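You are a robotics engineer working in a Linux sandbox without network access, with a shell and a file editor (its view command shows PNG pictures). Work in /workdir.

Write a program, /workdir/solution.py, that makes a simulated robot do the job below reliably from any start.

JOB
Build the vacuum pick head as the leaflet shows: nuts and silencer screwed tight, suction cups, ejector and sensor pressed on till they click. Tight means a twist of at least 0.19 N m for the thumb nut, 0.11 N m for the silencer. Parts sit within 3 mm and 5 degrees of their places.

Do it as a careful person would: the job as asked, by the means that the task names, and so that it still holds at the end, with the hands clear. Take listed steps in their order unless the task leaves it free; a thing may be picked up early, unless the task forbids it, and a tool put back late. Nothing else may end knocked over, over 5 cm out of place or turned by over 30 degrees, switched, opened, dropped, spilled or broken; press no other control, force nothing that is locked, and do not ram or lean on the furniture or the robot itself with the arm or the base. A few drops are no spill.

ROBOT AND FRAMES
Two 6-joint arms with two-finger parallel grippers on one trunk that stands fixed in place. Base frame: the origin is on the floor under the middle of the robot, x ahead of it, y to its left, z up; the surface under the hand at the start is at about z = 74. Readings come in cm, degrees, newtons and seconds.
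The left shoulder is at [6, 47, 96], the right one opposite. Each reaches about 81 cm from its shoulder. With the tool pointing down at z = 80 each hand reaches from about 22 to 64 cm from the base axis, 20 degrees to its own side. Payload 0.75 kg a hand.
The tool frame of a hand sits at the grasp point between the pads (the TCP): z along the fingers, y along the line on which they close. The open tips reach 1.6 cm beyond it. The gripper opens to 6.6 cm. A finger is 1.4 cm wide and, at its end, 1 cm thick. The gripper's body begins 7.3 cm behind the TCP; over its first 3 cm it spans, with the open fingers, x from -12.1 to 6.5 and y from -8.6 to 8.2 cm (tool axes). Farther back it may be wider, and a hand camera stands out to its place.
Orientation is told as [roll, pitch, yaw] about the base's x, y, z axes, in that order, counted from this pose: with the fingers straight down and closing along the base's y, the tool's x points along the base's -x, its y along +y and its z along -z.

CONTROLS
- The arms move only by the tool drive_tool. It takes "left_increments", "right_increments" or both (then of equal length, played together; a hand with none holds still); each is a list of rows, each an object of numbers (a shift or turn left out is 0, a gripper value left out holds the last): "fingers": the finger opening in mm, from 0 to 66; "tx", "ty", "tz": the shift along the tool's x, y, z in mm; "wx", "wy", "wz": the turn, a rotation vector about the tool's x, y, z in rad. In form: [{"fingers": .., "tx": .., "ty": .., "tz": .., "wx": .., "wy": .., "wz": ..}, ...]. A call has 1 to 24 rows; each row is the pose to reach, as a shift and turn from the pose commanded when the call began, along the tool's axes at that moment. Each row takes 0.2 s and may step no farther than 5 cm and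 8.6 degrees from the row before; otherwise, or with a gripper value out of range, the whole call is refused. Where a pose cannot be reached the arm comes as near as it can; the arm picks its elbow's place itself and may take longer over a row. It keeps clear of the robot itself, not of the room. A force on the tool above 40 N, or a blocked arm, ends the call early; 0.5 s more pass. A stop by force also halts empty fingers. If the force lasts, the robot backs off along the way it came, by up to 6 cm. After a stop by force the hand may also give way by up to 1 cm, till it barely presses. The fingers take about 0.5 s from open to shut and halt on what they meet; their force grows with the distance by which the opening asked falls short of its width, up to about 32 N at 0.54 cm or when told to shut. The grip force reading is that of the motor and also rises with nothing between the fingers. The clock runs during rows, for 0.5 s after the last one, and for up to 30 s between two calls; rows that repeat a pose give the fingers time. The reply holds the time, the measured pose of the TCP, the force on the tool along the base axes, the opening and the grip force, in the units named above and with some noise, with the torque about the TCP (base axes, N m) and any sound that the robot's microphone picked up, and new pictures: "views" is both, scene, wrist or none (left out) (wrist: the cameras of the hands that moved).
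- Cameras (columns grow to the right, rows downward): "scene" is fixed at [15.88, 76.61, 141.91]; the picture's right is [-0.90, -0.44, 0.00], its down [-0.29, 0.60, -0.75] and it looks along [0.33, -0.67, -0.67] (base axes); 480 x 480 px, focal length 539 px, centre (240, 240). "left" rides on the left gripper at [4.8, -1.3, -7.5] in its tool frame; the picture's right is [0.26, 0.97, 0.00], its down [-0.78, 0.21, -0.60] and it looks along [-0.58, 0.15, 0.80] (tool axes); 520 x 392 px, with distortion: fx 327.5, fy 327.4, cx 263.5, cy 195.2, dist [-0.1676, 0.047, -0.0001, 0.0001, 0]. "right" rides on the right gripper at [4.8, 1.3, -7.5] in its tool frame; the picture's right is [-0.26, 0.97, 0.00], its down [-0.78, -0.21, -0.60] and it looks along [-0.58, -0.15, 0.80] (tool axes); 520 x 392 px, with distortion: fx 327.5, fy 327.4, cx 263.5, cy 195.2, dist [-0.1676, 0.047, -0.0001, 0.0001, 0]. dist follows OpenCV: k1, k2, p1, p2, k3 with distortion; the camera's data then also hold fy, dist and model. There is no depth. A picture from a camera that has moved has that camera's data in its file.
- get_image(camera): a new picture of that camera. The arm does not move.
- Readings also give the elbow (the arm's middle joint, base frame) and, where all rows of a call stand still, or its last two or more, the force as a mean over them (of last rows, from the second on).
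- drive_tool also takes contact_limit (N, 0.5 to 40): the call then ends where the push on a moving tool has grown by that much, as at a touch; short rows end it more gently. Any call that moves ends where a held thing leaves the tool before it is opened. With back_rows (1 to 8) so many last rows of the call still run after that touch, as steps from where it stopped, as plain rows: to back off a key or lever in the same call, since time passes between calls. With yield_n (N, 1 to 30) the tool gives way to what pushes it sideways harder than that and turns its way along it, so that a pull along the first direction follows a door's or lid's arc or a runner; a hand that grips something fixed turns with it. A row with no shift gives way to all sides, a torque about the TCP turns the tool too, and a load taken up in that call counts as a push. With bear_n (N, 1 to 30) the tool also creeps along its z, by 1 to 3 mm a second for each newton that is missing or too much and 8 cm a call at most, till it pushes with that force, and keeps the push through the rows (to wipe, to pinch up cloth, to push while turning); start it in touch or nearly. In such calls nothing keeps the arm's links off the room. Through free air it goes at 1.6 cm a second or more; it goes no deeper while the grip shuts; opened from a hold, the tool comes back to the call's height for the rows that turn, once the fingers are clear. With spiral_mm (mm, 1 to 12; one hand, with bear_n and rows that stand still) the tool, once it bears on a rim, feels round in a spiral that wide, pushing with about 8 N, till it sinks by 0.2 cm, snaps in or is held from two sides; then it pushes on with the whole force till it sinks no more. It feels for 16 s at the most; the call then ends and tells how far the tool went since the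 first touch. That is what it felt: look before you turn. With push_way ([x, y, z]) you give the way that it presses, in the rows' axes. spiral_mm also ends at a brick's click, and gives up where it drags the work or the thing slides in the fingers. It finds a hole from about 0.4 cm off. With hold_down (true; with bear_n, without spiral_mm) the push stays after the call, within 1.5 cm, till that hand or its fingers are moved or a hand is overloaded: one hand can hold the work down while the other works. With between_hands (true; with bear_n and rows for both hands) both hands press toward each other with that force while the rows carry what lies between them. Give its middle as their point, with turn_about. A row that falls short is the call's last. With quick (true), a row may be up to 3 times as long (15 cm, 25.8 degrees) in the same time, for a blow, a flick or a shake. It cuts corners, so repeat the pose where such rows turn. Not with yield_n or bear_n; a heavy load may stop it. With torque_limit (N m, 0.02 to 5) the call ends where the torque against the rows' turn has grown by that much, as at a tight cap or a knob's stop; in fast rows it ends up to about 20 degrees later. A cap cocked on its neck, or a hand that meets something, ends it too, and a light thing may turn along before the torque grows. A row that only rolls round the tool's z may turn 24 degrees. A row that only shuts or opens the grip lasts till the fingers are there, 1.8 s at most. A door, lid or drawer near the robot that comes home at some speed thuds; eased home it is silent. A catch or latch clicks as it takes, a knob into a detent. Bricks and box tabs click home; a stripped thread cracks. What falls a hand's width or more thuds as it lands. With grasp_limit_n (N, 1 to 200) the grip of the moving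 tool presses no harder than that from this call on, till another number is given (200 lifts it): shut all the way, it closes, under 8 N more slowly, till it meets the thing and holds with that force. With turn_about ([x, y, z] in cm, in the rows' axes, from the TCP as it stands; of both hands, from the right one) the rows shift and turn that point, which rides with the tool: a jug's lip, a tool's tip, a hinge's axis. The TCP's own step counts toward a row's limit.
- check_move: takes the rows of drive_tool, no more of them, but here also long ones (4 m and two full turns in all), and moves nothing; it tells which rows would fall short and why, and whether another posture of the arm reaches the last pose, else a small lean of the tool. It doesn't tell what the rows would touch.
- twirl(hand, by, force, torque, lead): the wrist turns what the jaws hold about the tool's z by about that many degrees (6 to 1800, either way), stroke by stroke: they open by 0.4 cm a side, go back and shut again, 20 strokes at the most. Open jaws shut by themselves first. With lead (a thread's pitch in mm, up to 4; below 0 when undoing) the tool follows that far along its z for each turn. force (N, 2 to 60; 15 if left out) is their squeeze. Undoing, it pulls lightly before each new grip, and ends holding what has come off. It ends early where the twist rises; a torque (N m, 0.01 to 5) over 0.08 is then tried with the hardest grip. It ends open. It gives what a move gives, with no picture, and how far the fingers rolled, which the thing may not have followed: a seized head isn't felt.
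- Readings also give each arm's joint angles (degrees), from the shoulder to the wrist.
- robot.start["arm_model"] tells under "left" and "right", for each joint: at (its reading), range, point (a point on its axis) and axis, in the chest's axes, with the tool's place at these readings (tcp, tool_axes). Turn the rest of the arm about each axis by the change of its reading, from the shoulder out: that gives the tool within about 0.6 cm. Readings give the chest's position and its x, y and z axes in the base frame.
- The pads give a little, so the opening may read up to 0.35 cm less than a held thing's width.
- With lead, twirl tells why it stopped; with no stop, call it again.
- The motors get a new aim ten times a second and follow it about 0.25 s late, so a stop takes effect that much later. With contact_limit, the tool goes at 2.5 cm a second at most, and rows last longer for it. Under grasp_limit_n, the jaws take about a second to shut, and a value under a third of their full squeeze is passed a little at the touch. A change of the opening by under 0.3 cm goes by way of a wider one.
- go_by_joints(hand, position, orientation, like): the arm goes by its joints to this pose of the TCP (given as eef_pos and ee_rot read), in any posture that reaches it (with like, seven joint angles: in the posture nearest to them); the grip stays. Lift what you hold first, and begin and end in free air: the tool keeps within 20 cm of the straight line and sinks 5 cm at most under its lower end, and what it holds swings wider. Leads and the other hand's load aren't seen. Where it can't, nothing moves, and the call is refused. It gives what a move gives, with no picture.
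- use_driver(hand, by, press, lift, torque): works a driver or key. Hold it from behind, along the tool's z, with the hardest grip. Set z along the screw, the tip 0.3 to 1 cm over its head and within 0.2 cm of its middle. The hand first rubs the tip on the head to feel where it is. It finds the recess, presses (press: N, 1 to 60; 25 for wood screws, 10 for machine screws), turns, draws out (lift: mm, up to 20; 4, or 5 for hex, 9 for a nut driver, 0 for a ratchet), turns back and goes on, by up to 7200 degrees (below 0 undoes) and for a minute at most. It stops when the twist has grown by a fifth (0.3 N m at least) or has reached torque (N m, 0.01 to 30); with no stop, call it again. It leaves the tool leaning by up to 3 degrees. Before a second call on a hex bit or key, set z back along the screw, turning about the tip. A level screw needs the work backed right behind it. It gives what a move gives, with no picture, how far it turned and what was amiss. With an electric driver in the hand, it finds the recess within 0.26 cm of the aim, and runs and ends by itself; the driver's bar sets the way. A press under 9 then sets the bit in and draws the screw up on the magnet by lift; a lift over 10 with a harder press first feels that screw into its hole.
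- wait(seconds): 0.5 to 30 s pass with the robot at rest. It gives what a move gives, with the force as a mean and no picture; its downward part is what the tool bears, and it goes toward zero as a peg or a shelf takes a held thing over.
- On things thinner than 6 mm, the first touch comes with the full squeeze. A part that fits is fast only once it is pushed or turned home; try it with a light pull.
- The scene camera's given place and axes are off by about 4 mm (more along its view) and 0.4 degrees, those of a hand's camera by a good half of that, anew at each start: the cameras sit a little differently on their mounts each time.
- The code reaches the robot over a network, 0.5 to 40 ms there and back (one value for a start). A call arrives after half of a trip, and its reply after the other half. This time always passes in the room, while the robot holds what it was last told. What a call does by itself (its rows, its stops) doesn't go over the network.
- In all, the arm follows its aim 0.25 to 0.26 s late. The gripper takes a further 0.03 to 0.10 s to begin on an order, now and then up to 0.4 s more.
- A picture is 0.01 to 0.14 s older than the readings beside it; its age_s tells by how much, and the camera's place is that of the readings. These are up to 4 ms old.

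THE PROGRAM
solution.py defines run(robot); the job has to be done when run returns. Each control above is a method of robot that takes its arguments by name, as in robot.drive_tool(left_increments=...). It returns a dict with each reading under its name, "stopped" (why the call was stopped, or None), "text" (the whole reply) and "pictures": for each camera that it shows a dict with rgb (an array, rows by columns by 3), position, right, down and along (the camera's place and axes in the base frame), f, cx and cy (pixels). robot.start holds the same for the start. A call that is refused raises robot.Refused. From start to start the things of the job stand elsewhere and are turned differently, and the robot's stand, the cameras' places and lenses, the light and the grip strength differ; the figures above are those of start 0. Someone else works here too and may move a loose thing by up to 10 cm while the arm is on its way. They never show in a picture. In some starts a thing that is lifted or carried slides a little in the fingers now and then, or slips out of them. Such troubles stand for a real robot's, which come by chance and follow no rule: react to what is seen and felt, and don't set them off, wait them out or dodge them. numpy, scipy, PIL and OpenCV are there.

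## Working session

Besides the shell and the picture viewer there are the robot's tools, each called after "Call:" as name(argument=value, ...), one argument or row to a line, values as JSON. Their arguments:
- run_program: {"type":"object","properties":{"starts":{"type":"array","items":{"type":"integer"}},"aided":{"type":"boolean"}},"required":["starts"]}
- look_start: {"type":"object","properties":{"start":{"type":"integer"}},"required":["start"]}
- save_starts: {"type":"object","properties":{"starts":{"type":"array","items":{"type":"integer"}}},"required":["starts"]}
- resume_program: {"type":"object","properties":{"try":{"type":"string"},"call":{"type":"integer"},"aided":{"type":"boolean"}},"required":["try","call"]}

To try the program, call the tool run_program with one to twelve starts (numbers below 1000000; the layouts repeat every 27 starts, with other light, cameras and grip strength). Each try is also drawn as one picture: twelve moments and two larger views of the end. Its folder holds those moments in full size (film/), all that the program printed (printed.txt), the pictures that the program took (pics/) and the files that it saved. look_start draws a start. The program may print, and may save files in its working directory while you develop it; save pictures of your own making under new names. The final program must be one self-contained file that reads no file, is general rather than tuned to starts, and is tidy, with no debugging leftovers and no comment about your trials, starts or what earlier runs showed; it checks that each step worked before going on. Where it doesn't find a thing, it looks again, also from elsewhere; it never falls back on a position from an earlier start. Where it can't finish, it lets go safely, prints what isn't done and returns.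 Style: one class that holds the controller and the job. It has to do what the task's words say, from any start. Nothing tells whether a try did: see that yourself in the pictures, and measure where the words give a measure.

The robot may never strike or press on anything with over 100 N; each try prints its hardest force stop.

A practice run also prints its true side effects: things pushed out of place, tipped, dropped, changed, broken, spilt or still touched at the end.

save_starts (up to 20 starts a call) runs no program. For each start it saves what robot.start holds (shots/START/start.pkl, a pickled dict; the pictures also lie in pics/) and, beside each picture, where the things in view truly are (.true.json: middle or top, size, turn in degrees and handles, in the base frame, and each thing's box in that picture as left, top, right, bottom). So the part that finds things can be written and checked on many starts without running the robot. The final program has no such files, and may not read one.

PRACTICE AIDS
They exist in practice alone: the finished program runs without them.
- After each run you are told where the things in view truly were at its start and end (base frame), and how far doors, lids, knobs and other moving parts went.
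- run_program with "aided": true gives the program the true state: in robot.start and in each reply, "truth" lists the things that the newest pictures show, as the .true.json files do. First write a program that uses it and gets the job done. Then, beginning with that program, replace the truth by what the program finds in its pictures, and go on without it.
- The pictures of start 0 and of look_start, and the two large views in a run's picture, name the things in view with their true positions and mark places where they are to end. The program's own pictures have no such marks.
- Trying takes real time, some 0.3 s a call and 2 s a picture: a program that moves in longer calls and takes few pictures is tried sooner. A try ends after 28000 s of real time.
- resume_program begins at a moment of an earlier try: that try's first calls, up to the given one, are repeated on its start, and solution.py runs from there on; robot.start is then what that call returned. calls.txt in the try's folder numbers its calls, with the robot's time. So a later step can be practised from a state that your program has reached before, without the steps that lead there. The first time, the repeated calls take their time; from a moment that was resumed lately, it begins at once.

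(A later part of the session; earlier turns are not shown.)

View /workdir/tmp/a.png

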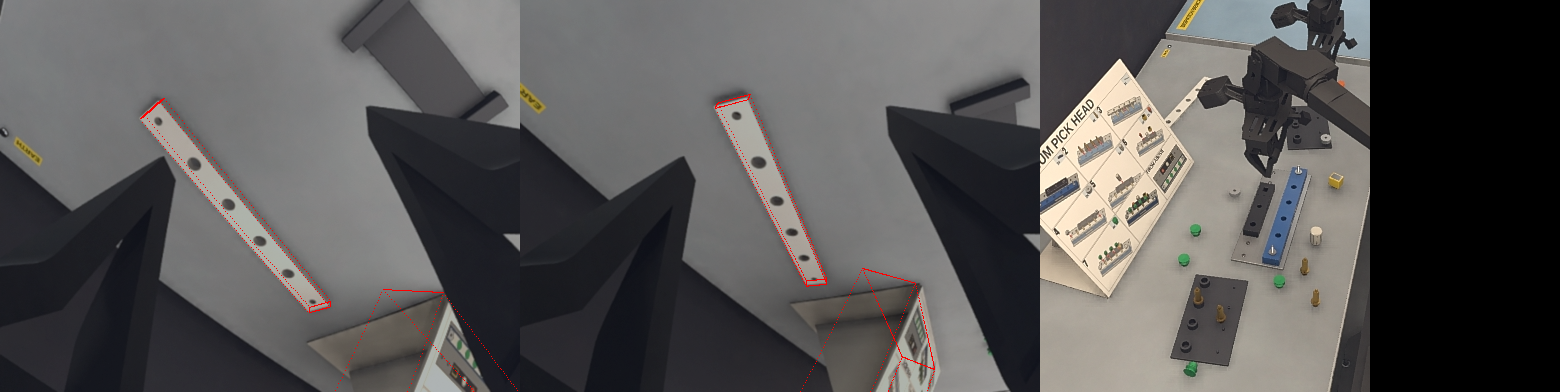

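```bash
cd /workdir && wc -l src/* && cat build.sh && cat ed.py && cat src/a_base* src/d_ctrl*
```

```text
   171 src/a_base.py
   184 src/b_vision.py
   467 src/c_parts.py
   297 src/c_scene.py
   483 src/d_ctrl.py
   220 src/e_plan.py
   483 src/f_job.py
    17 src/x_probe.py
    90 src/z_dev.py
  2412 total
#!/bin/bash
# build.sh dev [extra parts] | final  -> solution.py
cd /workdir; out=solution.py; : > $out; mode=$1; shift
for p in a_base b_vision c_parts c_scene d_ctrl e_plan f_job "$@"; do cat src/$p.py >> $out; done
if [ "$mode" = final ]; then sed -i '/#D$/d' $out; else cat src/z_dev.py >> $out; fi
python3 -m py_compile $out && wc -l $out
def sub(part,*pairs):
    p=f'/workdir/src/{part}.py'; s=open(p).read()
    for a,b in zip(pairs[::2],pairs[1::2]):
        assert s.count(a)==1,(s.count(a),a[:80]); s=s.replace(a,b)
    open(p,'w').write(s)
def block(part,start,end,new):
    """replace from the line holding start up to (not including) the text end"""
    p=f'/workdir/src/{part}.py'; s=open(p).read()
    assert s.count(start)==1,(s.count(start),start); i=s.index(start); j=s.index(end,i+len(start)) if end else len(s)
    open(p,'w').write(s[:i]+new+s[j:])
"""Builds the vacuum pick head with two soft arms, guided by their wrist cameras.

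Lengths are in cm and angles in radians. Poses are 4 x 4 matrices in the base frame; small
motions are 6-vectors (turn, shift).
"""
from dataclasses import dataclass, replace
from functools import lru_cache, partial
from itertools import product

import cv2
import numpy as np
from scipy.spatial.transform import Rotation

DEG = np.pi / 180
HANDS = ("left", "right")
SIDE = {"left": 1, "right": -1}
TABLE = 74.0
UP = np.array([0.0, 0.0, 1.0])
TOOL_DOWN = np.diag([-1.0, 1.0, -1.0, 1.0])


# ---------------------------------------------------------------------------- rigid motions

def shift(x=0.0, y=0.0, z=0.0):
    pose = np.eye(4)
    pose[:3, 3] = x, y, z
    return pose


def turn(x=0.0, y=0.0, z=0.0):
    """The pose that turns by the rotation vector (x, y, z)."""
    pose = np.eye(4)
    pose[:3, :3] = cv2.Rodrigues(np.array([x, y, z], float))[0]
    return pose


def motion(vector):
    pose = turn(*vector[:3])
    pose[:3, 3] = vector[3:]
    return pose


def vector_of(pose):
    return np.r_[Rotation.from_matrix(pose[:3, :3]).as_rotvec(), pose[:3, 3]]


def inverse(pose):
    result = np.eye(4)
    result[:3, :3] = pose[:3, :3].T
    result[:3, 3] = -pose[:3, :3].T @ pose[:3, 3]
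    return result


def carry(pose, points):
    return np.asarray(points, float) @ pose[:3, :3].T + pose[:3, 3]


def carry_all(poses, points):
    """The points as each of many poses carries them."""
    return points @ np.swapaxes(poses[..., :3, :3], -1, -2) + poses[..., None, :3, 3]


def adjoint(pose):
    """Maps a small motion in the axes of the pose to the same motion in its parent's axes."""
    result = np.zeros((6, 6))
    result[:3, :3] = result[3:, 3:] = pose[:3, :3]
    result[3:, :3] = np.cross(pose[:3, 3], pose[:3, :3].T).T
    return result


def norm(vectors):
    return np.linalg.norm(vectors, axis=-1)


def unit(vectors):
    vectors = np.asarray(vectors, float)
    return vectors / np.maximum(norm(vectors), 1e-12)[..., None]


def wrap(angle):  #D
    return (angle + np.pi) % (2 * np.pi) - np.pi  #D
  #D
  #D
def excess(values, limit):
    return np.maximum(values - limit, 0)


def bearing(vector):
    return np.arctan2(vector[1], vector[0])


def angle_between(a, b):
    return np.arccos(np.clip(np.dot(unit(a), unit(b)), -1, 1))


def swing(a, b):
    """The least turn that takes the direction a to the direction b."""
    return turn(*unit(np.cross(a, b)) * angle_between(a, b))


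def flat_pose(x, y, yaw, z=TABLE):
    return shift(x, y, z) @ turn(z=yaw)


def flat_poses(places):
    """Poses on the table for an array whose last axis holds x, y and yaw."""
    x, y, yaw = np.moveaxis(places, -1, 0)
    poses = np.tile(shift(z=TABLE), (*x.shape, 1, 1))
    poses[..., 0, 0] = poses[..., 1, 1] = np.cos(yaw)
    poses[..., 1, 0], poses[..., 0, 1] = np.sin(yaw), -np.sin(yaw)
    poses[..., 0, 3], poses[..., 1, 3] = x, y
    return poses


def firmness(turns, shifts):
    """The information matrix of a pose known to these standard deviations."""
    return np.diag(1 / np.r_[np.broadcast_to(turns, 3), np.broadcast_to(shifts, 3)] ** 2)


def leaning_tool(x, y, z, yaw=0.0, lean=0.0):
    """A tool pose whose fingers point down, and ahead by the lean."""
    return flat_pose(x, y, yaw, z) @ turn(y=-lean) @ TOOL_DOWN


# ---------------------------------------------------------------------------- arm kinematics

UPPER_ARM, FOREARM, HAND_LENGTH, ELBOW_BEND = 30.59, 30.0, 19.98, 11.31 * DEG
UPRIGHT_REACH = 58.5
FLANGE = turn(y=-np.pi / 2) @ TOOL_DOWN
JOINT_LOW = np.array([-130, -60, 28, -125, 14, -165]) * DEG
JOINT_HIGH = np.array([130, 68.5, 150, 125, 122, 165]) * DEG
JOINT_STIFFNESS = np.array([210, 460, 400, 60, 100, 24]) / DEG
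SMALLEST_TRIM = np.array([0.025, 0.08, 0.08, 0.08, 0.08, 0.2]) * DEG


def arm_chain(shoulder, joints):
    """The tool's pose, and each joint's small motion per radian as a column, in base axes."""
    base = shift(*shoulder) @ turn(z=joints[0])
    elbow = base @ turn(y=joints[1] + ELBOW_BEND) @ shift(z=UPPER_ARM)
    wrist = elbow @ turn(y=joints[2] - ELBOW_BEND - np.pi / 2) @ shift(FOREARM) @ turn(joints[3])
    hand = wrist @ turn(y=joints[4]) @ turn(joints[5])
    links = ((base, 2), (base, 1), (elbow, 1), (wrist, 0), (wrist, 1), (hand, 0))
    axes = np.array([link[:3, column] for link, column in links])
    points = np.array([link[:3, 3] for link, _ in links])
    return hand @ shift(HAND_LENGTH) @ FLANGE, np.c_[axes, np.cross(points, axes)].T


def arm_joints(shoulder, tools):
    """The joints, elbow up and wrist bent down, for one or many tool poses; NaN out of reach."""
    x, y, z = np.moveaxis(tools[..., :3, 3] - HAND_LENGTH * tools[..., :3, 2] - shoulder, -1, 0)
    azimuth, radius = np.arctan2(y, x), np.hypot(x, y)
    span = np.hypot(radius, z)
    cosine = (UPPER_ARM ** 2 + span ** 2 - FOREARM ** 2) / (2 * UPPER_ARM * span)
    upper = np.arctan2(z, radius) + np.arccos(np.where(cosine < 1, cosine, np.nan))
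    lower = np.arctan2(z - UPPER_ARM * np.sin(upper), radius - UPPER_ARM * np.cos(upper))
    ahead = np.stack([np.cos(azimuth) * np.cos(lower), np.sin(azimuth) * np.cos(lower),
                      np.sin(lower)], -1)
    across = np.stack([-np.sin(azimuth), np.cos(azimuth), 0 * azimuth], -1)
    hand = np.stack([ahead, across, np.cross(ahead, across)], -2) @ tools[..., :3, :3]
    hand = hand @ FLANGE[:3, :3].T
    return np.stack([azimuth, np.pi / 2 - upper - ELBOW_BEND, upper + ELBOW_BEND - lower,
                     np.arctan2(hand[..., 1, 0], -hand[..., 2, 0]),
                     np.arccos(np.clip(hand[..., 0, 0], -1, 1)),
                     np.arctan2(hand[..., 0, 1], hand[..., 0, 2])], -1)


def joint_lead(joints, rising):
    """How far a joint's command must lead it, against friction and sag, to keep it moving."""
    radius = UPPER_ARM * np.sin(joints[1] + ELBOW_BEND) + FOREARM * np.sin(joints[1] + joints[2])
    return DEG * np.where(rising, [0.12, -0.1, 0.35, 0.12, 0.15, 0.15],
                          [-0.12, -0.1 - 0.048 * radius, -0.35, -0.12, -0.15, -0.15])

# ---------------------------------------------------------------------------- controller and job

# Rows of x, y on the hand's own side, height over the table, yaw and lean.
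OVERVIEW = ((22, 48, 30, 0, -10), (22, 28, 30, 0, -10), (22, 8, 30, 0, -10), (40, 6, 25, -15, 10),
            (48, 20, 25, 0, 10), (50, 44, 25, 0, 10))
BODY_TURNS = (0, -8, 8, -16, 16, -24, 24, -36, 36, -50, 50, -65, 65, -80, 80)
STROKE = 150 * DEG
# Where a part is tried on its seat: outward from the shoulder, and across.
PECKS = ((0, 0), (-0.17, 0), (0.17, 0), (0, 0.17), (0, -0.17), (-0.3, 0.14), (0.3, -0.14),
         (-0.3, -0.14), (0.3, 0.14))


class Unfinished(Exception):
    """The job cannot go on."""


class Setback(Exception):
    """One attempt at a step has failed; the step may be tried again."""


@dataclass
class Load:
    """A part in a hand: its pose in the tool's axes, and that pose as the camera last saw it."""
    hand: str
    kind: Kind
    width: float
    pose: np.ndarray
    seen: np.ndarray


@dataclass
class Move:
    """How a part is to be taken, and the rest that it goes to, unless it goes to its seat."""
    cost: float
    hand: str
    grasp: int
    spin: int
    rest: np.ndarray


class PickHeadBuilder:
    """Calibrates both arms on the body, finds the parts and mounts them in the leaflet's order."""

    def __init__(self, robot):
        self.robot = robot
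        self.state = dict(robot.start)
        self.random = np.random.default_rng(0)
        self.shoulder = {hand: np.add(robot.start["chest position"],
                                      robot.start["arm_model"][hand]["point"][1])
                         for hand in HANDS}
        self.aim = {hand: self.resting_aim(hand) for hand in HANDS}
        self.stated_mount = {
            hand: inverse(self.reading(hand)) @ self.stated_camera(robot.start["pictures"][hand])
            for hand in HANDS}
        self.mount = dict(self.stated_mount)
        self.offsets = {hand: np.zeros(6) for hand in HANDS}
        self.grey = {name: self.table_grey(picture["rgb"])
                     for name, picture in robot.start["pictures"].items()}
        self.lens, self.blind = {}, {}
        for hand in HANDS:
            shot = self.shot_from(hand, robot.start["pictures"][hand])
            self.lens[hand], self.blind[hand] = shot.lens, grown(shot.hidden, 6)
            cv2.rectangle(self.blind[hand], (0, 0), shot.hidden.shape[::-1], 1, 30)
        self.body = None
        self.table = ((20.0, -65.0, 0.0), (79.0, 65.0, 0.0))
        self.fixtures = [Thing(UNSEEN, flat_pose(60, 0, -90 * DEG))]
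        self.loose, self.filled, self.finished = [], [], []
        self.load = None
        self.sounds = ""
        self.surveys = self.patience = 0
        self.trouble = None

    # ------------------------------------------------------------------------ readings

    def call(self, control, **arguments):
        reply = getattr(self.robot, control)(**arguments)
        self.state.update(reply)
        self.sounds += "".join(line for line in reply["text"].splitlines() if "heard" in line)
        return reply

    def reading(self, hand):
        """The tool's pose as the motors tell it."""
        pose = shift(*self.state[hand + "_eef_pos"])
        pose[:3, :3] = Rotation.from_euler("xyz", self.state[hand + "_ee_rot"], True).as_matrix()
        return pose @ TOOL_DOWN

    def resting_aim(self, hand):
        """The likely command of an arm at rest: the pose read, less the arm's sag."""
        joints = arm_joints(self.shoulder[hand], self.reading(hand))
        return arm_chain(self.shoulder[hand], joints - (0, 0.72 * DEG, 0, 0, 0, 0))[0]

    def joints(self, hand):
        angles = np.delete(self.state[hand + "_joint angles"], 2) * DEG
        angles[[0, 3, 5]] *= -SIDE[hand]
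        return angles

    def gap(self, hand):
        return self.state[hand + "_finger_gap"]

    def corrected(self, hand, joints, reading):
        """The true pose of the tool for this reading."""
        true, read = (arm_chain(self.shoulder[hand], joints + extra)[0]
                      for extra in (self.offsets[hand], 0))
        return true @ inverse(read) @ reading

    def tool(self, hand):
        return self.corrected(hand, self.joints(hand), self.reading(hand))

    def joints_for(self, hand, tools):
        """What the joints read when the tool truly has this pose, or these poses."""
        return arm_joints(self.shoulder[hand], tools) - self.offsets[hand]

    def posture_cost(self, hand, tools):
        """How awkward tool poses are for an arm; infinite where it does not reach them."""
        joints = self.joints_for(hand, tools)
        _, _, elbow, roll, pitch, spin = np.moveaxis(joints, -1, 0) / DEG
        cost = (4 * (1 + tools[..., 2, 2]) + (excess(52, elbow) / 20) ** 2
                + (excess(32, pitch) / 14) ** 2 + (excess(np.abs(roll), 30) / 50) ** 2
                + (spin / 250) ** 2)
        within = ((joints > JOINT_LOW) & (joints < JOINT_HIGH)).all(-1)
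        return np.where(within & (tools[..., 2, 2] < -0.5), cost, np.inf)

    # ------------------------------------------------------------------------ pictures

    @staticmethod
    def stated_camera(picture):
        pose = shift(*picture["position"])
        axes = np.array([picture[axis] for axis in ("right", "down", "along")]).T
        pose[:3, :3] = Rotation.from_matrix(axes).as_matrix()
        return pose

    @staticmethod
    def table_grey(rgb):
        """The commonest colour among a picture's brighter pixels."""
        colours = rgb[::4, ::4].reshape(-1, 3).astype(float)
        colours = colours[colours.mean(1) > 0.55 * np.percentile(colours.mean(1), 90)]
        grey = np.median(colours, 0)
        for width in (40, 25, 15, 15):
            weights = np.exp(-(norm(colours - grey) / width) ** 2) + 1e-12
            grey = weights @ colours / weights.sum()
        return grey

    def shot_from(self, name, picture):
        rgb = (picture["rgb"] / self.grey[name]).astype(np.float32)
        lens = (picture["f"], picture.get("fy", picture["f"]), picture["cx"], picture["cy"],
                *picture.get("dist", (0, 0))[:2])
        if name not in HANDS:
            return Shot(rgb, lens, self.stated_camera(picture), np.zeros(rgb.shape[:2], np.uint8))
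        hidden = finger_mask(lens, rgb.shape[:2], self.mount[name], self.gap(name), 2)
        return Shot(rgb, lens, self.tool(name) @ self.mount[name], hidden, name,
                    self.joints(name), self.reading(name), self.gap(name))

    def look(self, name):
        return self.shot_from(name, self.call("get_image", camera=name)["pictures"][name])

    # ------------------------------------------------------------------------ motion

    def send(self, hand, steps, fingers, **options):
        """Commands these small motions from the present aim, one a row."""
        rows = [dict(zip(("wx", "wy", "wz", "tx", "ty", "tz"),
                         map(float, step * np.array([1, 1, 1, 10, 10, 10])))) for step in steps]
        if fingers is not None:
            rows[0]["fingers"] = float(np.clip(10 * fingers, 0, 66))
        try:
            reply = self.call("drive_tool", **{hand + "_increments": rows}, **options)
        except self.robot.Refused as refusal:
            raise Setback(f"a move was refused: {refusal}") from refusal
        if "hand out of reach" in reply["text"] and not reply["stopped"]:
            reply = dict(reply, stopped="a pose is out of reach")
        if not reply["stopped"]:
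            self.aim[hand] = self.aim[hand] @ motion(steps[-1])
        elif "commanded pose is now the measured one" in reply["stopped"]:
            self.aim[hand] = self.reading(hand)
        else:
            self.aim[hand] = self.resting_aim(hand)
        return reply
< truncated lines 376-423 >
                rows.append(pose)
        return rows[1:] + [poses[-1]] * (1 + rest)

    def slide(self, hand, tool, pace=2.0, **options):
        """Moves the tool straight to a nearby pose."""
        start = self.tool(hand)
        whole = vector_of(inverse(start) @ tool)
        count = 1 + int(max(norm(whole[3:]) / 1.5, norm(whole[:3]) / (6 * DEG)))
        path = self.joints_for(hand, np.array([start @ motion(whole * (i + 1) / count)
                                               for i in range(count)]))
        if np.isnan(path).any():
            raise Setback("a pose is out of reach")
        return self.follow(hand, path, pace, **options)

    def settle(self, hand, tool, across=0.06, upright=0.2, tries=6):
        """Trims the joints till the tool truly rests at the pose.

        Once height and lean are right, only the joints with little friction are used.
        """
        for attempt in range(tries + 1):
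            now = self.tool(hand)
            miss = np.r_[vector_of(tool @ inverse(now))[:3], tool[:3, 3] - now[:3, 3]]
            roughly = abs(miss[5]) < upright and norm(miss[:2]) < 1.1 * DEG
            if roughly and norm(miss[3:5]) < across and abs(miss[2]) < (0.2 + 3 * across) * DEG:
                return True
            if attempt == tries:
                return False
            place = self.joints_for(hand, now)
            free, rows = ([0, 4, 5], [2, 3, 4]) if roughly else (list(range(6)),) * 2
            change = np.zeros(6)
            change[free] = np.linalg.solve(self.levers(hand)[np.ix_(rows, free)], miss[rows])
            if not np.abs(change).max() < 12 * DEG:
                raise Setback("the arm does not come to its pose")
            if self.follow(hand, [place + change], 2.0, 0)["stopped"]:
                return False

    def reach(self, hand, tool, across, upright, tries=3, pace=2.0):
        """Brings the tool straight to a nearby pose in free air, and trims it there."""
        stopped = self.slide(hand, tool, pace)["stopped"]
        if not stopped:
            self.settle(hand, tool, across, upright, tries)
        if stopped or norm((tool - self.tool(hand))[:3, 3]) > 0.8:
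            raise Setback("the hand did not get to its place")

    def bear_down(self, hand, force):
        """Presses down harder by this force, without a move aside."""
        return self.follow(hand, [], 0.3, 2, -force * UP)

    def levers(self, hand):
        """The tool's small motion about its own place for a radian of each joint, as columns."""
        tool, screws = arm_chain(self.shoulder[hand], self.joints(hand) + self.offsets[hand])
        return adjoint(shift(*-tool[:3, 3])) @ screws

    def relax(self, hand):
        """Commands the pose that the arm has, so that it presses on nothing."""
        joints = self.joints_for(hand, self.tool(hand))
        sag = (joint_lead(joints, True) + joint_lead(joints, False)) * (0, 0.28, 0.5, 0.5, 0.5, 0.5)
        stations = [arm_joints(self.shoulder[hand], self.aim[hand]), joints + sag]
        self.drive(hand, self.rows_along(hand, stations, 1.0, 0))

    def set_fingers(self, hand, gap, squeeze=200):
        return self.drive(hand, [self.aim[hand]] * 2, fingers=gap, grasp_limit_n=squeeze)

    def way_is_clear(self, hand, tools):
        """Whether a path soon rises above the parts, and keeps off all that is known."""
        load = () if self.load is None or self.load.hand != hand else points_of(self.load)
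        places = tools[:, :3, 3]
        for things, wanted, slope in (([], 9.5, 0.6), (self.things(), 2.5, 0.2)):
            room = gripper_room(tools, min(self.gap(hand), 4), 6.6 if self.load is None
                                else self.gap(hand), things, wanted, load)
            ends = [room[end] + slope * norm((places - places[end])[:, :2]) for end in (0, -1)]
            if (room < np.minimum(np.minimum(*ends), wanted) - 0.5).any():
                return False
        return True

    def swing_to(self, hand, tool, **options):
        """Moves the tool to a pose by the joints, the shoulder lifting it as far as is needed."""
        shoulder, offsets = self.shoulder[hand], self.offsets[hand]
        start, end = self.joints_for(hand, np.array([self.tool(hand), tool]))
        if np.isnan(end).any():
            raise Setback("a pose is out of reach")
        lifts = sorted(product((0, 5, 10, 16, 24, 34), repeat=2), key=sum)
        for first, last in DEG * np.multiply.outer(lifts, (0, -1, 0, 0, 0, 0)):
            path = [start, start + first, end + last, end]
            joints = np.concatenate([np.linspace(a, b, 2 + int(np.abs(b - a).max() / (3 * DEG)))
                                     for a, b in zip(path, path[1:])])
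            if self.way_is_clear(hand, np.array([arm_chain(shoulder, row + offsets)[0]
                                                 for row in joints])):
                break
        else:
            note("no clear way")  #D
            path = [start, start + first / 2, end + last / 2, end]
        reply = self.follow(hand, path[1:], **options)
        if reply["stopped"]:
            raise Setback("the arm was stopped on its way: " + reply["stopped"])

    def park(self, hand):
        """Takes a hand out of the other one's way, over its own side of the table."""
        rest = leaning_tool(*self.shoulder[hand][:2] + (24, 0), TABLE + 26)
        if norm(self.tool(hand)[:3, 3] - rest[:3, 3]) > 4:
            self.swing_to(hand, rest)

    def travel(self, hand, tool, **options):
        self.park(HANDS[1 - HANDS.index(hand)])
        self.swing_to(hand, tool, **options)

    # ------------------------------------------------------------------------ vantage points

    def vantages(self, hand, points, distances, count):
        """Tool poses in free air that show the points; their lines of sight, shares and costs."""
        target, draw = points.mean(0), partial(self.random.uniform, size=count)
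        angles = np.c_[draw(-180, 180), draw(0, 55), draw(-180, 180)]
        tools = np.tile(np.eye(4), (count, 1, 1))
        tools[:, :3, :3] = Rotation.from_euler("ZYZ", angles, True).as_matrix() @ TOOL_DOWN[:3, :3]
        lines = unit(sight_lines(self.lens[hand], np.c_[draw(215, 305), draw(70, 230)]))
        lines = np.einsum("nij,nj->ni", (tools @ self.mount[hand])[:, :3, :3], lines)
        tools[:, :3, 3] = (target - lines * draw(*distances)[:, None]
                           - (tools @ self.mount[hand])[:, :3, 3])
        costs = self.posture_cost(hand, tools)
        good = np.flatnonzero(np.isfinite(costs) & (lines[:, 2] < -0.55))[:200]
        good = good[(gripper_room(tools[good], 4.0, 6.6, self.things(), 3.0) > 2.5)
                    & (tools[good, 2, 3] > TABLE + 8.5)]
        cameras = tools[good] @ self.mount[hand]
        pixels = project(self.lens[hand], carry_all(np.linalg.inv(cameras), points))
        shares = (sample(self.blind[hand], pixels, 1) == 0).mean(1) if len(good) else good
        return tools[good], lines[good], shares, costs[good]

    def view(self, points, distances, earlier=(), slope=60 * DEG, hands=HANDS):
        """Takes a picture of the points from about this slope, and unlike the earlier ones."""
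        target, choices = points.mean(0), []
        for hand in [shot.hand for shot in earlier[:1]] or hands:
            tools, lines, shares, costs = self.vantages(hand, points, distances, 2500)
            blocked = room_at(self.things(), target - lines[:, None] * np.arange(3.5, 12)[:, None], 1.0)
            costs += 8 * (1 - shares) + 3 * (1 - blocked.min(1)).clip(0, 1)
            costs += 2.5 * np.abs(np.arcsin(-lines[:, 2]) - slope)
            costs += 0.6 * np.abs(self.joints_for(hand, tools) - self.joints(hand)).max(1)
            for shot in earlier:
                costs += 7 * excess(0.6, norm(lines - unit(target - shot.camera[:3, 3])))
            choices += [(cost, hand, tool) for cost, tool in zip(costs, tools)]
        if not choices:
            raise Setback("a place cannot be looked at")
        _, hand, tool = min(choices, key=lambda choice: choice[0])
        self.travel(hand, tool, fingers=6.6)
        return self.look(hand)

    def views(self, points, distances):
        first = self.view(points, distances)
        return [first, self.view(points, distances, [first])]

    # ------------------------------------------------------------------------ calibration

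    def calibration_slopes(self, hand, joints, body):
        """How the body's pose, as seen, changes with joint offsets, camera mount and body."""
        tool, screws = arm_chain(self.shoulder[hand], joints + self.offsets[hand])
        slopes = np.zeros((6, 27))
        first = 12 * HANDS.index(hand)
        slopes[:, first:first + 6] = -adjoint(inverse(body)) @ screws
        slopes[:, first + 6:first + 12] = -adjoint(inverse(body) @ tool @ self.mount[hand])
        slopes[2:5, 24:] = np.eye(3)
        return slopes

    def solve_calibration(self, views, finger_fits):
        """Fits joint offsets, camera mounts and the body's place to all views of the body.

        Returns the covariance of the result and each view's misfit.
        """
        joint_prior = np.diag(1 / (np.array([1.5, 1.0, 1.5, 3.0, 3.0, 3.0]) * DEG) ** 2)
        mount_prior = firmness(0.25 * DEG, (0.15, 0.15, 0.35))
        for _ in range(8):
            information, pull, misfits = np.zeros((27, 27)), np.zeros(27), []
            information[24:, 24:] = np.diag([10, 0.05, 0.05])
            for first, hand in zip((0, 12), HANDS):
                arm, mount = slice(first, first + 6), slice(first + 6, first + 12)
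                information[arm, arm] += joint_prior
                pull[arm] -= joint_prior @ self.offsets[hand]
                ties = [(self.stated_mount[hand], mount_prior)] + finger_fits[hand]
                for target, weight in ties:
                    information[mount, mount] += weight
                    pull[mount] += weight @ vector_of(inverse(self.mount[hand]) @ target)
            for shot, local, weight in views:
                camera = self.corrected(shot.hand, shot.joints, shot.reading) @ self.mount[shot.hand]
                miss = vector_of(inverse(self.body) @ camera @ local)
                slopes = self.calibration_slopes(shot.hand, shot.joints, self.body)
                misfits.append(np.sqrt(miss @ weight @ miss / 6))
                weight = weight / (1 + (misfits[-1] / 3) ** 2)
                information += slopes.T @ weight @ slopes
                pull += slopes.T @ weight @ miss
            change = np.linalg.solve(information, pull)
            for first, hand in zip((0, 12), HANDS):
                self.offsets[hand] = self.offsets[hand] + change[first:first + 6]
                self.mount[hand] = self.mount[hand] @ motion(change[first + 6:first + 12])
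            self.body = self.body @ motion(np.r_[0, 0, change[24:], 0])
        return np.linalg.inv(information), np.array(misfits)

    def fit_fingers(self, shot):
        """The camera's mount as the outline of the fingers shows it, and its information."""
        bare = replace(shot, camera=np.eye(4), hidden=np.zeros_like(shot.hidden))
        fit = fit_model([bare], finger_edges, inverse(self.mount[shot.hand]),
                        firmness(0.3 * DEG, 0.4), (14, 8, 4, 2, 2))
        if fit.share < 0.6:
            return []
        spread = np.linalg.inv(fit.information + firmness(5 * DEG, 5.0))
        spread += np.linalg.inv(firmness(0.5 * DEG, 0.04))
        to_camera = adjoint(fit.pose)
        return [(inverse(fit.pose), np.linalg.inv(to_camera @ spread @ to_camera.T))]

    def sight_body(self, shot, spread, search):
        """The body's pose in the axes of a camera known only to this spread, and its weight."""
        camera = self.corrected(shot.hand, shot.joints, shot.reading) @ self.mount[shot.hand]
        shots, guess = [replace(shot, camera=camera)], self.body
        if search:
            yaws = bearing(self.body[:3, 0]) + np.arange(-12, 13, 3) * DEG
            guess, _ = search_body(shots, self.body[:3, 3], 12, yaws)
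        prior = np.linalg.inv(spread + np.linalg.inv(firmness(1 * DEG, 1.0 if search else 0.3)))
        fit = fit_model(shots, partial(body_edges, details=False), guess, prior, (16, 10, 6, 4))
        fit = fit_model(shots, body_edges, fit.pose, firmness(10 * DEG, 5.0), (5, 3, 2, 2))
        if fit.share < 0.6 or fit.count < 100:
            return []
        local = inverse(camera) @ fit.pose
        to_body = adjoint(inverse(local))
        spread = to_body @ np.linalg.inv(firmness(0.06 * DEG, 0.03)) @ to_body.T
        spread += 2 * np.linalg.inv(fit.information + firmness(10 * DEG, 5.0))
        return [(shot, local, np.linalg.inv(spread))]

    def locate_body(self, shots):
        """Finds the body roughly; tells whether the shots show it."""
        body, merit = search_body(shots, (45, 0), 36, np.arange(0, 360, 6) * DEG)
        note("body", body[:2, 3], bearing(body[:3, 0]) / DEG, merit)  #D
        self.body = body if merit > 0.45 else None
        return merit > 0.45

    def calibrate(self):
        """Learns how far the joints' readings and the cameras' stated places are off."""
        shots, views, finger_fits = [], [], {hand: [] for hand in HANDS}
        covariance, _ = self.solve_calibration(views, finger_fits)
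        for hand in sorted(HANDS, key=lambda name: -SIDE[name] * self.body[1, 3]):
            for _ in range(14):
                good = sum(shot.hand == hand for shot, _, _ in views)
                tools, _, shares, costs = self.vantages(hand, self.outline(), (24, 46), 6000)
                tools = tools[(shares >= min(0.9, shares.max(initial=0))) & (costs < 4)]
                if good == 7 or not len(tools):
                    break
                slopes = [self.calibration_slopes(hand, joints, self.body)
                          for joints in self.joints_for(hand, tools)]
                spreads = [slope @ covariance @ slope.T for slope in slopes]
                gains = np.linalg.slogdet(np.eye(6) + firmness(0.15 * DEG, 0.06) @ spreads)[1]
                choice = np.argmax(gains - 0.04 * norm(tools[:, :3, 3] - self.body[:3, 3]))
                self.travel(hand, tools[choice], fingers=6.6 if good < 5 else 4.0)
                shots.append(self.look(hand))
                finger_fits[hand] += self.fit_fingers(shots[-1])
                views += self.sight_body(shots[-1], spreads[choice], True)
                covariance, _ = self.solve_calibration(views, finger_fits)
        views = [view for shot in shots for view in self.sight_body(shot, np.zeros((6, 6)), False)]
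        _, misfits = self.solve_calibration(views, finger_fits)
        note("calibrated", len(shots), misfits, self.body[:2, 3], bearing(self.body[:3, 0]) / DEG, [self.offsets[h] / DEG for h in HANDS])  #D
        return all(sum(misfit < 3.5 for (shot, _, _), misfit in zip(views, misfits)
                       if shot.hand == hand) >= 5 for hand in HANDS)
```

```bash
cd /workdir && sed -n 185,255p src/d_ctrl.py && cat src/e_plan.py
```

```text
                break
        return reply

    def roll(self, hand, angle, fingers=None, **options):
        """Turns the last joint alone to this angle, once the fingers have had time to open."""
        way = angle - arm_joints(self.shoulder[hand], self.aim[hand])[5]
        angles = np.linspace(0, way, 2 + int(abs(way) / (23.5 * DEG)))[1:]
        angles = np.r_[[0, 0] * (fingers is not None), angles, way]
        return self.send(hand, np.outer(angles, (0, 0, 1, 0, 0, 0)), fingers, **options)

    def follow(self, hand, path, pace=4.0, rest=1, push=None, **options):
        """Leads the joints along a path of readings, at pace cm a row, allowing for friction.

        With push, a force in base axes, the commands end as far beyond the path as gives that
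        force. Without, the way is free, and what the joints miss corrects the known command.
        """
        shoulder = self.shoulder[hand]
        place, command = self.joints_for(hand, self.tool(hand)), arm_joints(shoulder, self.aim[hand])
        stations, moved = [command], np.zeros(6, bool)
        for goal in path:
            moving = np.abs(goal - place) > SMALLEST_TRIM
            command = np.where(moving, goal + joint_lead(goal, goal > place), command)
            place, moved = np.where(moving, goal, place), moved | moving
            stations.append(command)
        if push is not None:
            stations.append(command + self.levers(hand)[3:].T @ push / JOINT_STIFFNESS)
        reply = self.drive(hand, self.rows_along(hand, stations, pace, rest), **options)
        if push is None and not reply["stopped"]:
            miss = self.joints_for(hand, self.tool(hand)) - place
            self.aim[hand] = arm_chain(shoulder, command + 0.8 * miss * moved)[0]
        return reply

    def rows_along(self, hand, stations, pace, rest):
        """Poses along a path of joint commands, no farther apart than a row may step."""
        dense = np.concatenate([np.linspace(a, b, 2 + int(np.abs(b - a).max() / (1.0 * DEG)))[1:]
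                                for a, b in zip(stations, stations[1:])])
        poses = [self.aim[hand]] + [arm_chain(self.shoulder[hand], joints)[0] for joints in dense]
        rows = [poses[0]]
        for pose, following in zip(poses[1:], poses[2:]):
            step = inverse(rows[-1]) @ following
            if norm(step[:3, 3]) > pace or np.trace(step) < 2 + 2 * np.cos(8.3 * DEG):
                rows.append(pose)
        return rows[1:] + [poses[-1]] * (1 + rest)

    def slide(self, hand, tool, pace=2.0, **options):
        """Moves the tool straight to a nearby pose."""
        start = self.tool(hand)
        whole = vector_of(inverse(start) @ tool)
        count = 1 + int(max(norm(whole[3:]) / 1.5, norm(whole[:3]) / (6 * DEG)))
        path = self.joints_for(hand, np.array([start @ motion(whole * (i + 1) / count)
                                               for i in range(count)]))
        if np.isnan(path).any():
            raise Setback("a pose is out of reach")
        return self.follow(hand, path, pace, **options)

    def settle(self, hand, tool, across=0.06, upright=0.2, tries=6):
        """Trims the joints till the tool truly rests at the pose.

        Once height and lean are right, only the joints with little friction are used.
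        """
        for attempt in range(tries + 1):
            now = self.tool(hand)
            miss = np.r_[vector_of(tool @ inverse(now))[:3], tool[:3, 3] - now[:3, 3]]
            roughly = abs(miss[5]) < upright and norm(miss[:2]) < 1.1 * DEG
            if roughly and norm(miss[3:5]) < across and abs(miss[2]) < (0.2 + 3 * across) * DEG:
                return True
            if attempt == tries:
                return False
            place = self.joints_for(hand, now)
            free, rows = ([0, 4, 5], [2, 3, 4]) if roughly else (list(range(6)),) * 2
            change = np.zeros(6)
    # ------------------------------------------------------------------------ what stands where

    def mounted(self):
        return [Thing(seat.kind, self.body @ seat.pose) for seat in self.filled]

    def things(self, *without):
        """All that is known to stand on the table, but for the given loose things."""
        body = [] if self.body is None else [Thing(BODY, self.body)]
        loose = [part for part in self.loose if part not in without]
        return [PEDESTAL] + body + self.mounted() + self.fixtures + loose

    def stands(self):
        return [thing for thing in self.fixtures if thing.kind in STANDS]

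    def wanted(self, kind):
        return sum(seat.kind is kind and seat not in self.filled for seat in SEATS)

    def overview(self, count):
        """Pictures of the whole table from both hands, from other places for each count."""
        ahead, aside, spin = ((0, 0, 0), (6, -6, -20), (3, 10, 15))[count % 3]
        shots = []
        for hand in sorted(HANDS, key=lambda name: abs(self.tool(name)[1, 3])):
            for x, y, height, yaw, lean in OVERVIEW:
                tool = leaning_tool(x + ahead * (x < 45), SIDE[hand] * (y + aside), TABLE + height,
                                    SIDE[hand] * (yaw + spin) * DEG, lean * DEG)
                if np.isfinite(self.posture_cost(hand, tool)):
                    self.travel(hand, tool, fingers=6.6)
                    shots.append(self.look(hand))
        return shots

    def refit_body(self, shots, reaches=(10, 6, 4, 2, 2)):
        """Corrects the body's place; tells whether the shots show it there."""
        fit = fit_model(shots, partial(assembly_edges, self.filled), self.body,
                        firmness((0.05 * DEG, 0.05 * DEG, 2 * DEG), (0.5, 0.5, 0.005)), reaches)
        note("  body", vector_of(inverse(self.body) @ fit.pose)[2:5] * (57.3, 1, 1), fit.count, round(fit.share, 2))  #D
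        if fit.share > 0.5 and fit.count > 40:
            self.body = flat_pose(*fit.pose[:2, 3], bearing(fit.pose[:3, 0]))
        return fit.share > 0.5 and fit.count > 40

    def outline(self):
        return carry(self.body, body_edge_sets()[0][0][::4])

    def find_body(self, shots):
        """Finds the body in shots, where it was or else wherever it has gone."""
        if self.refit_body(fullest_shots(shots, self.outline(), 3)):
            return
        before = self.body
        found, _ = search_body(shots, self.body[:3, 3], 25, np.arange(0, 360, 4) * DEG,
                               not self.wanted(STRIP))
        for self.body in (found, before):
            if self.refit_body(self.views(self.outline(), (28, 40)), (14, 10, 6, 4, 2, 2)):
                return
        raise Setback("the body is not to be seen")

    def survey(self):
        """Finds everything on the table anew."""
        shots = self.overview(self.surveys)
        self.surveys += 1
        self.table = find_table(shots)
        self.find_body(shots)
        self.fixtures, self.loose = [find_leaflet(shots)], []
        if self.wanted(STRIP):
            self.loose = [find_strip(shots, self.table, self.things())]
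        for kind in STANDS:
            self.fixtures.append(find_stand(shots, kind, self.table, self.things()))
        self.fixtures = [thing for thing in self.fixtures if thing.merit > 0.3]
        self.loose += self.new_parts(shots, self.table)
        note("survey", report(self))  #D

    def new_parts(self, shots, area):
        """The small loose parts that the shots show within an area."""
        large = [thing for thing in self.things() if thing.kind not in TRAYS
                 and (thing not in self.loose or thing.kind is STRIP)]
        parts = find_parts(shots, large, self.stands(), area)
        return [part for i, part in enumerate(parts) if part.merit > (
            0.3 if sum(other.kind is part.kind for other in parts[:i]) < self.wanted(part.kind)
            else 0.55)]

    def inspect(self, part):
        """Looks closely at a part and its neighbours; returns it as it now is, if it is there."""
        middle = middle_of(part)
        if part.kind is STRIP:
            shots = self.views(points_of(part), (22, 34))
            self.loose[self.loose.index(part)] = fitted_strip(shots, part.pose)
        else:
            shots = self.views(middle + hole(0, 0, 0, 3.5, 8)[0], (17, 24))
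        for stand in self.stands():
            fit = fit_thing([masked(shot, self.loose) for shot in shots], stand.kind, stand.pose,
                            FLAT, (12, 8, 4, 2))
            if fit.share > 0.65 and fit.count > 60:
                stand.pose = fit.pose
        area = np.clip([middle - 9, middle + 9], *self.table)
        found = self.new_parts(shots, area)
        self.loose = found + [old for old in self.loose if old.kind is STRIP or not (
            room_at(found, middle_of(old)) < 0.8 or over(area, middle_of(old), 2)
            and min(view_cost(shot, middle_of(old)) for shot in shots) < 40)]
        note("inspect", part.kind.name, middle, report(self, found + [p for p in self.loose if p.kind is STRIP is part.kind]))  #D
        return min((new for new in self.loose if new.kind is part.kind and new is not part
                    and new.merit > 0.4 and norm(middle_of(new) - middle) < 3.5),
                   key=lambda new: norm(middle_of(new) - middle), default=None)

    # ------------------------------------------------------------------------ planning

    def tool_costs(self, tools, widths, things, seat=None, least=0.18):
        """How awkward and how cramped it is to come to tool poses, indexed [hand, grasp, spin].

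        At a screwed seat the tool must be upright and have room for whole turns.
        """
        raised = shift(z=3.5 + (seat.travel if seat else 0)) @ tools
        costs = np.array([np.maximum(self.posture_cost(hand, tools), self.posture_cost(hand, raised))
                          for hand in HANDS])
        reached = np.isfinite(costs).any(0)
        screwed = seat is not None and seat.twist > 0
        if screwed:
            costs[:, tools[..., 2, 2] > -np.cos(5 * DEG)] = np.inf
            reached[:] = np.isfinite(costs).any((0, 2))[:, None]
        rooms = np.full(reached.shape, 1.0)
        for width in np.unique(widths):
            which = reached & (widths == width)[:, None]
            ways = np.array([tools[which], tools[which] @ shift(z=-2.5)])
            rooms[which] = gripper_room(ways, width - 0.2, width + OPENING, things, 1.0).min(0)
        if screwed:
            rooms[:] = rooms.min(1, keepdims=True)
        costs += np.where(rooms > least, 4 * excess(0.7, rooms), np.inf)
        return costs * (1 if seat is None else 1.5)

    def handling_costs(self, kind, pose, things, seat=None):
        """The cost of holding a part in this pose, indexed [hand, grasp, spin]."""
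        tools, widths, own = grasps_of(kind)
        return self.tool_costs(pose @ tools, widths, things, seat) + own[:, None] / 2

    def resting_places(self, kind, things, ways, count, side=0.0):
        """For each way of resting, some well spread poses with free room, at about y = side."""
        places = np.array([(x, y, TABLE) for x in np.arange(self.table[0][0] + 4, 62, 2.0)
                           for y in np.arange(-56, 57, 2.0)])
        along = np.linspace(-1, 1, 9)[:, None] * excess(kind.solids[0].half[0], 1.4)
        poses = []
        for attitude in ways:
            line = places[:, None] + along * attitude[:3, 0]
            room = room_at(things, line + UP, 6.0).min(1) * over(self.table, line, 3).all(1)
            merits = np.where(room > 3.2, room, -np.inf) - 0.08 * norm(places[:, :2] - (34, side))
            for _ in range(count):
                if merits.max() > -np.inf:
                    place = places[merits.argmax()]
                    poses.append(resting(kind, attitude, place, TABLE))
                    merits[norm(places - place) < 9] = -np.inf
        return poses

    def best_move(self, source, rests, tables, onward):
        """The cheapest move to one of the rests, given their costs and what follows on each."""
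        totals = source.min(2) + tables + np.reshape(onward, (-1, 1, 1))
        rest, hand, grasp = np.unravel_index(totals.argmin(), totals.shape)
        return Move(totals.min(), HANDS[hand], grasp, source[hand, grasp].argmin(), rests[rest])

    def way_to_seat(self, part, seat, things, effort=3):
        """The first move of a part's cheapest way to its seat, if need be by rests on the table."""
        kind = part.kind
        source = self.handling_costs(kind, part.pose, things)
        rests = [None]
        tables = [self.handling_costs(kind, self.body @ seat.pose, things, seat).min(2)]
        ways = attitudes(kind, 24 if kind is STRIP else 8)
        upright = [way for way in ways if way[2, 2] > 0.9]
        lying = [way for way in ways if abs(way[2, 2]) < 0.2]
        for more, count in (([], 0), (upright, 4 + 8 // len(upright)), (lying, 3))[:effort]:
            for rest in self.resting_places(kind, things, more, count):
                rests.append(rest)
                tables.append(self.handling_costs(kind, rest, things).min(2))
            steps = np.array([(table + np.array(tables)).min((1, 2)) for table in tables]) + 4
            onward = np.r_[0, np.full(len(rests) - 1, np.inf)]
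            for _ in range(3):
                onward = np.minimum(onward, (steps + onward).min(1))
            move = self.best_move(source, rests, np.array(tables), onward)
            if move.cost < 9 or np.isinf(source).all() or np.isinf(tables[0]).all():
                break
        return move

    def way_aside(self, part, keep_clear=()):
        """The move that takes a part to a free place away from the given things."""
        things = self.things(part)
        ways = [way for way in attitudes(part.kind, 24 if part.kind is STRIP else 8)
                if way[2, 2] > 0.9 or abs(way[2, 2] - part.pose[2, 2]) < 0.3]
        rests = self.resting_places(part.kind, things + list(keep_clear), ways, 2 + 6 // len(ways),
                                    0.7 * part.pose[1, 3])
        if not rests:
            raise Setback("there is no free place on the table")
        tables = [self.handling_costs(part.kind, rest, things).min(2) for rest in rests]
        return self.best_move(self.handling_costs(part.kind, level(part), things), rests,
                              np.array(tables), [3 * (rest[2, 2] < 0.9) for rest in rests])

    def overreach(self, bodies):
        """How far the farthest screwed seat lies beyond an upright hand's reach, for each pose."""
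        seats = carry_all(bodies, np.array([seat.pose[:3, 3] for seat in SEATS if seat.twist]))
        spans = [norm((seats - self.shoulder[hand])[..., :2]) for hand in HANDS]
        return np.min(spans, 0).max(-1) - UPRIGHT_REACH

    def way_of_body(self):
        """The least drag that brings the screwed seats in reach, and the parts in its way."""
        slides = np.array(list(product(range(-22, 5), range(-16, 17), BODY_TURNS)))
        place = np.r_[self.body[:2, 3], bearing(self.body[:3, 0])]
        goals = flat_poses(place + slides * (1, 1, DEG))
        corners = carry_all(goals, corners_of(BODY.solids[0]))
        good = (self.overreach(goals) < -1.5) & over(self.table, corners, 0.5).all(1)
        slides, goals = slides[good], goals[good]
        stages = np.linalg.inv(flat_poses(place + np.linspace(0, slides * (1, 1, DEG), 7, axis=1)))
        costs, blockers = norm(slides[:, :2]) + 0.2 * np.abs(slides[:, 2]), {}
        for thing in self.fixtures + self.loose:
            points = carry_all(stages, points_of(thing))
            room = outside(PLATE, points[..., 0], points[..., 1]).min(2)
            blockers[thing] = room.min(1) < np.minimum(room[:, 0] - 0.2, 1.3)
            costs += np.where(blockers[thing], 6 if thing in self.loose else np.inf, 0)
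        for i in np.argsort(costs)[:min(60, np.isfinite(costs).sum())]:
            in_way = [part for part in self.loose if blockers[part][i]]
            others = [thing for thing in self.fixtures + self.loose if thing not in in_way]
            source, table = (self.handling_costs(BODY, pose, others + [Thing(BODY_BUT_BAR, pose)])
                             for pose in (self.body, goals[i]))
            move = self.best_move(source, [goals[i]], table.min(2)[None], 0)
            if move.cost < np.inf:
                return move, in_way
        raise Setback("the body cannot be brought within reach")
```

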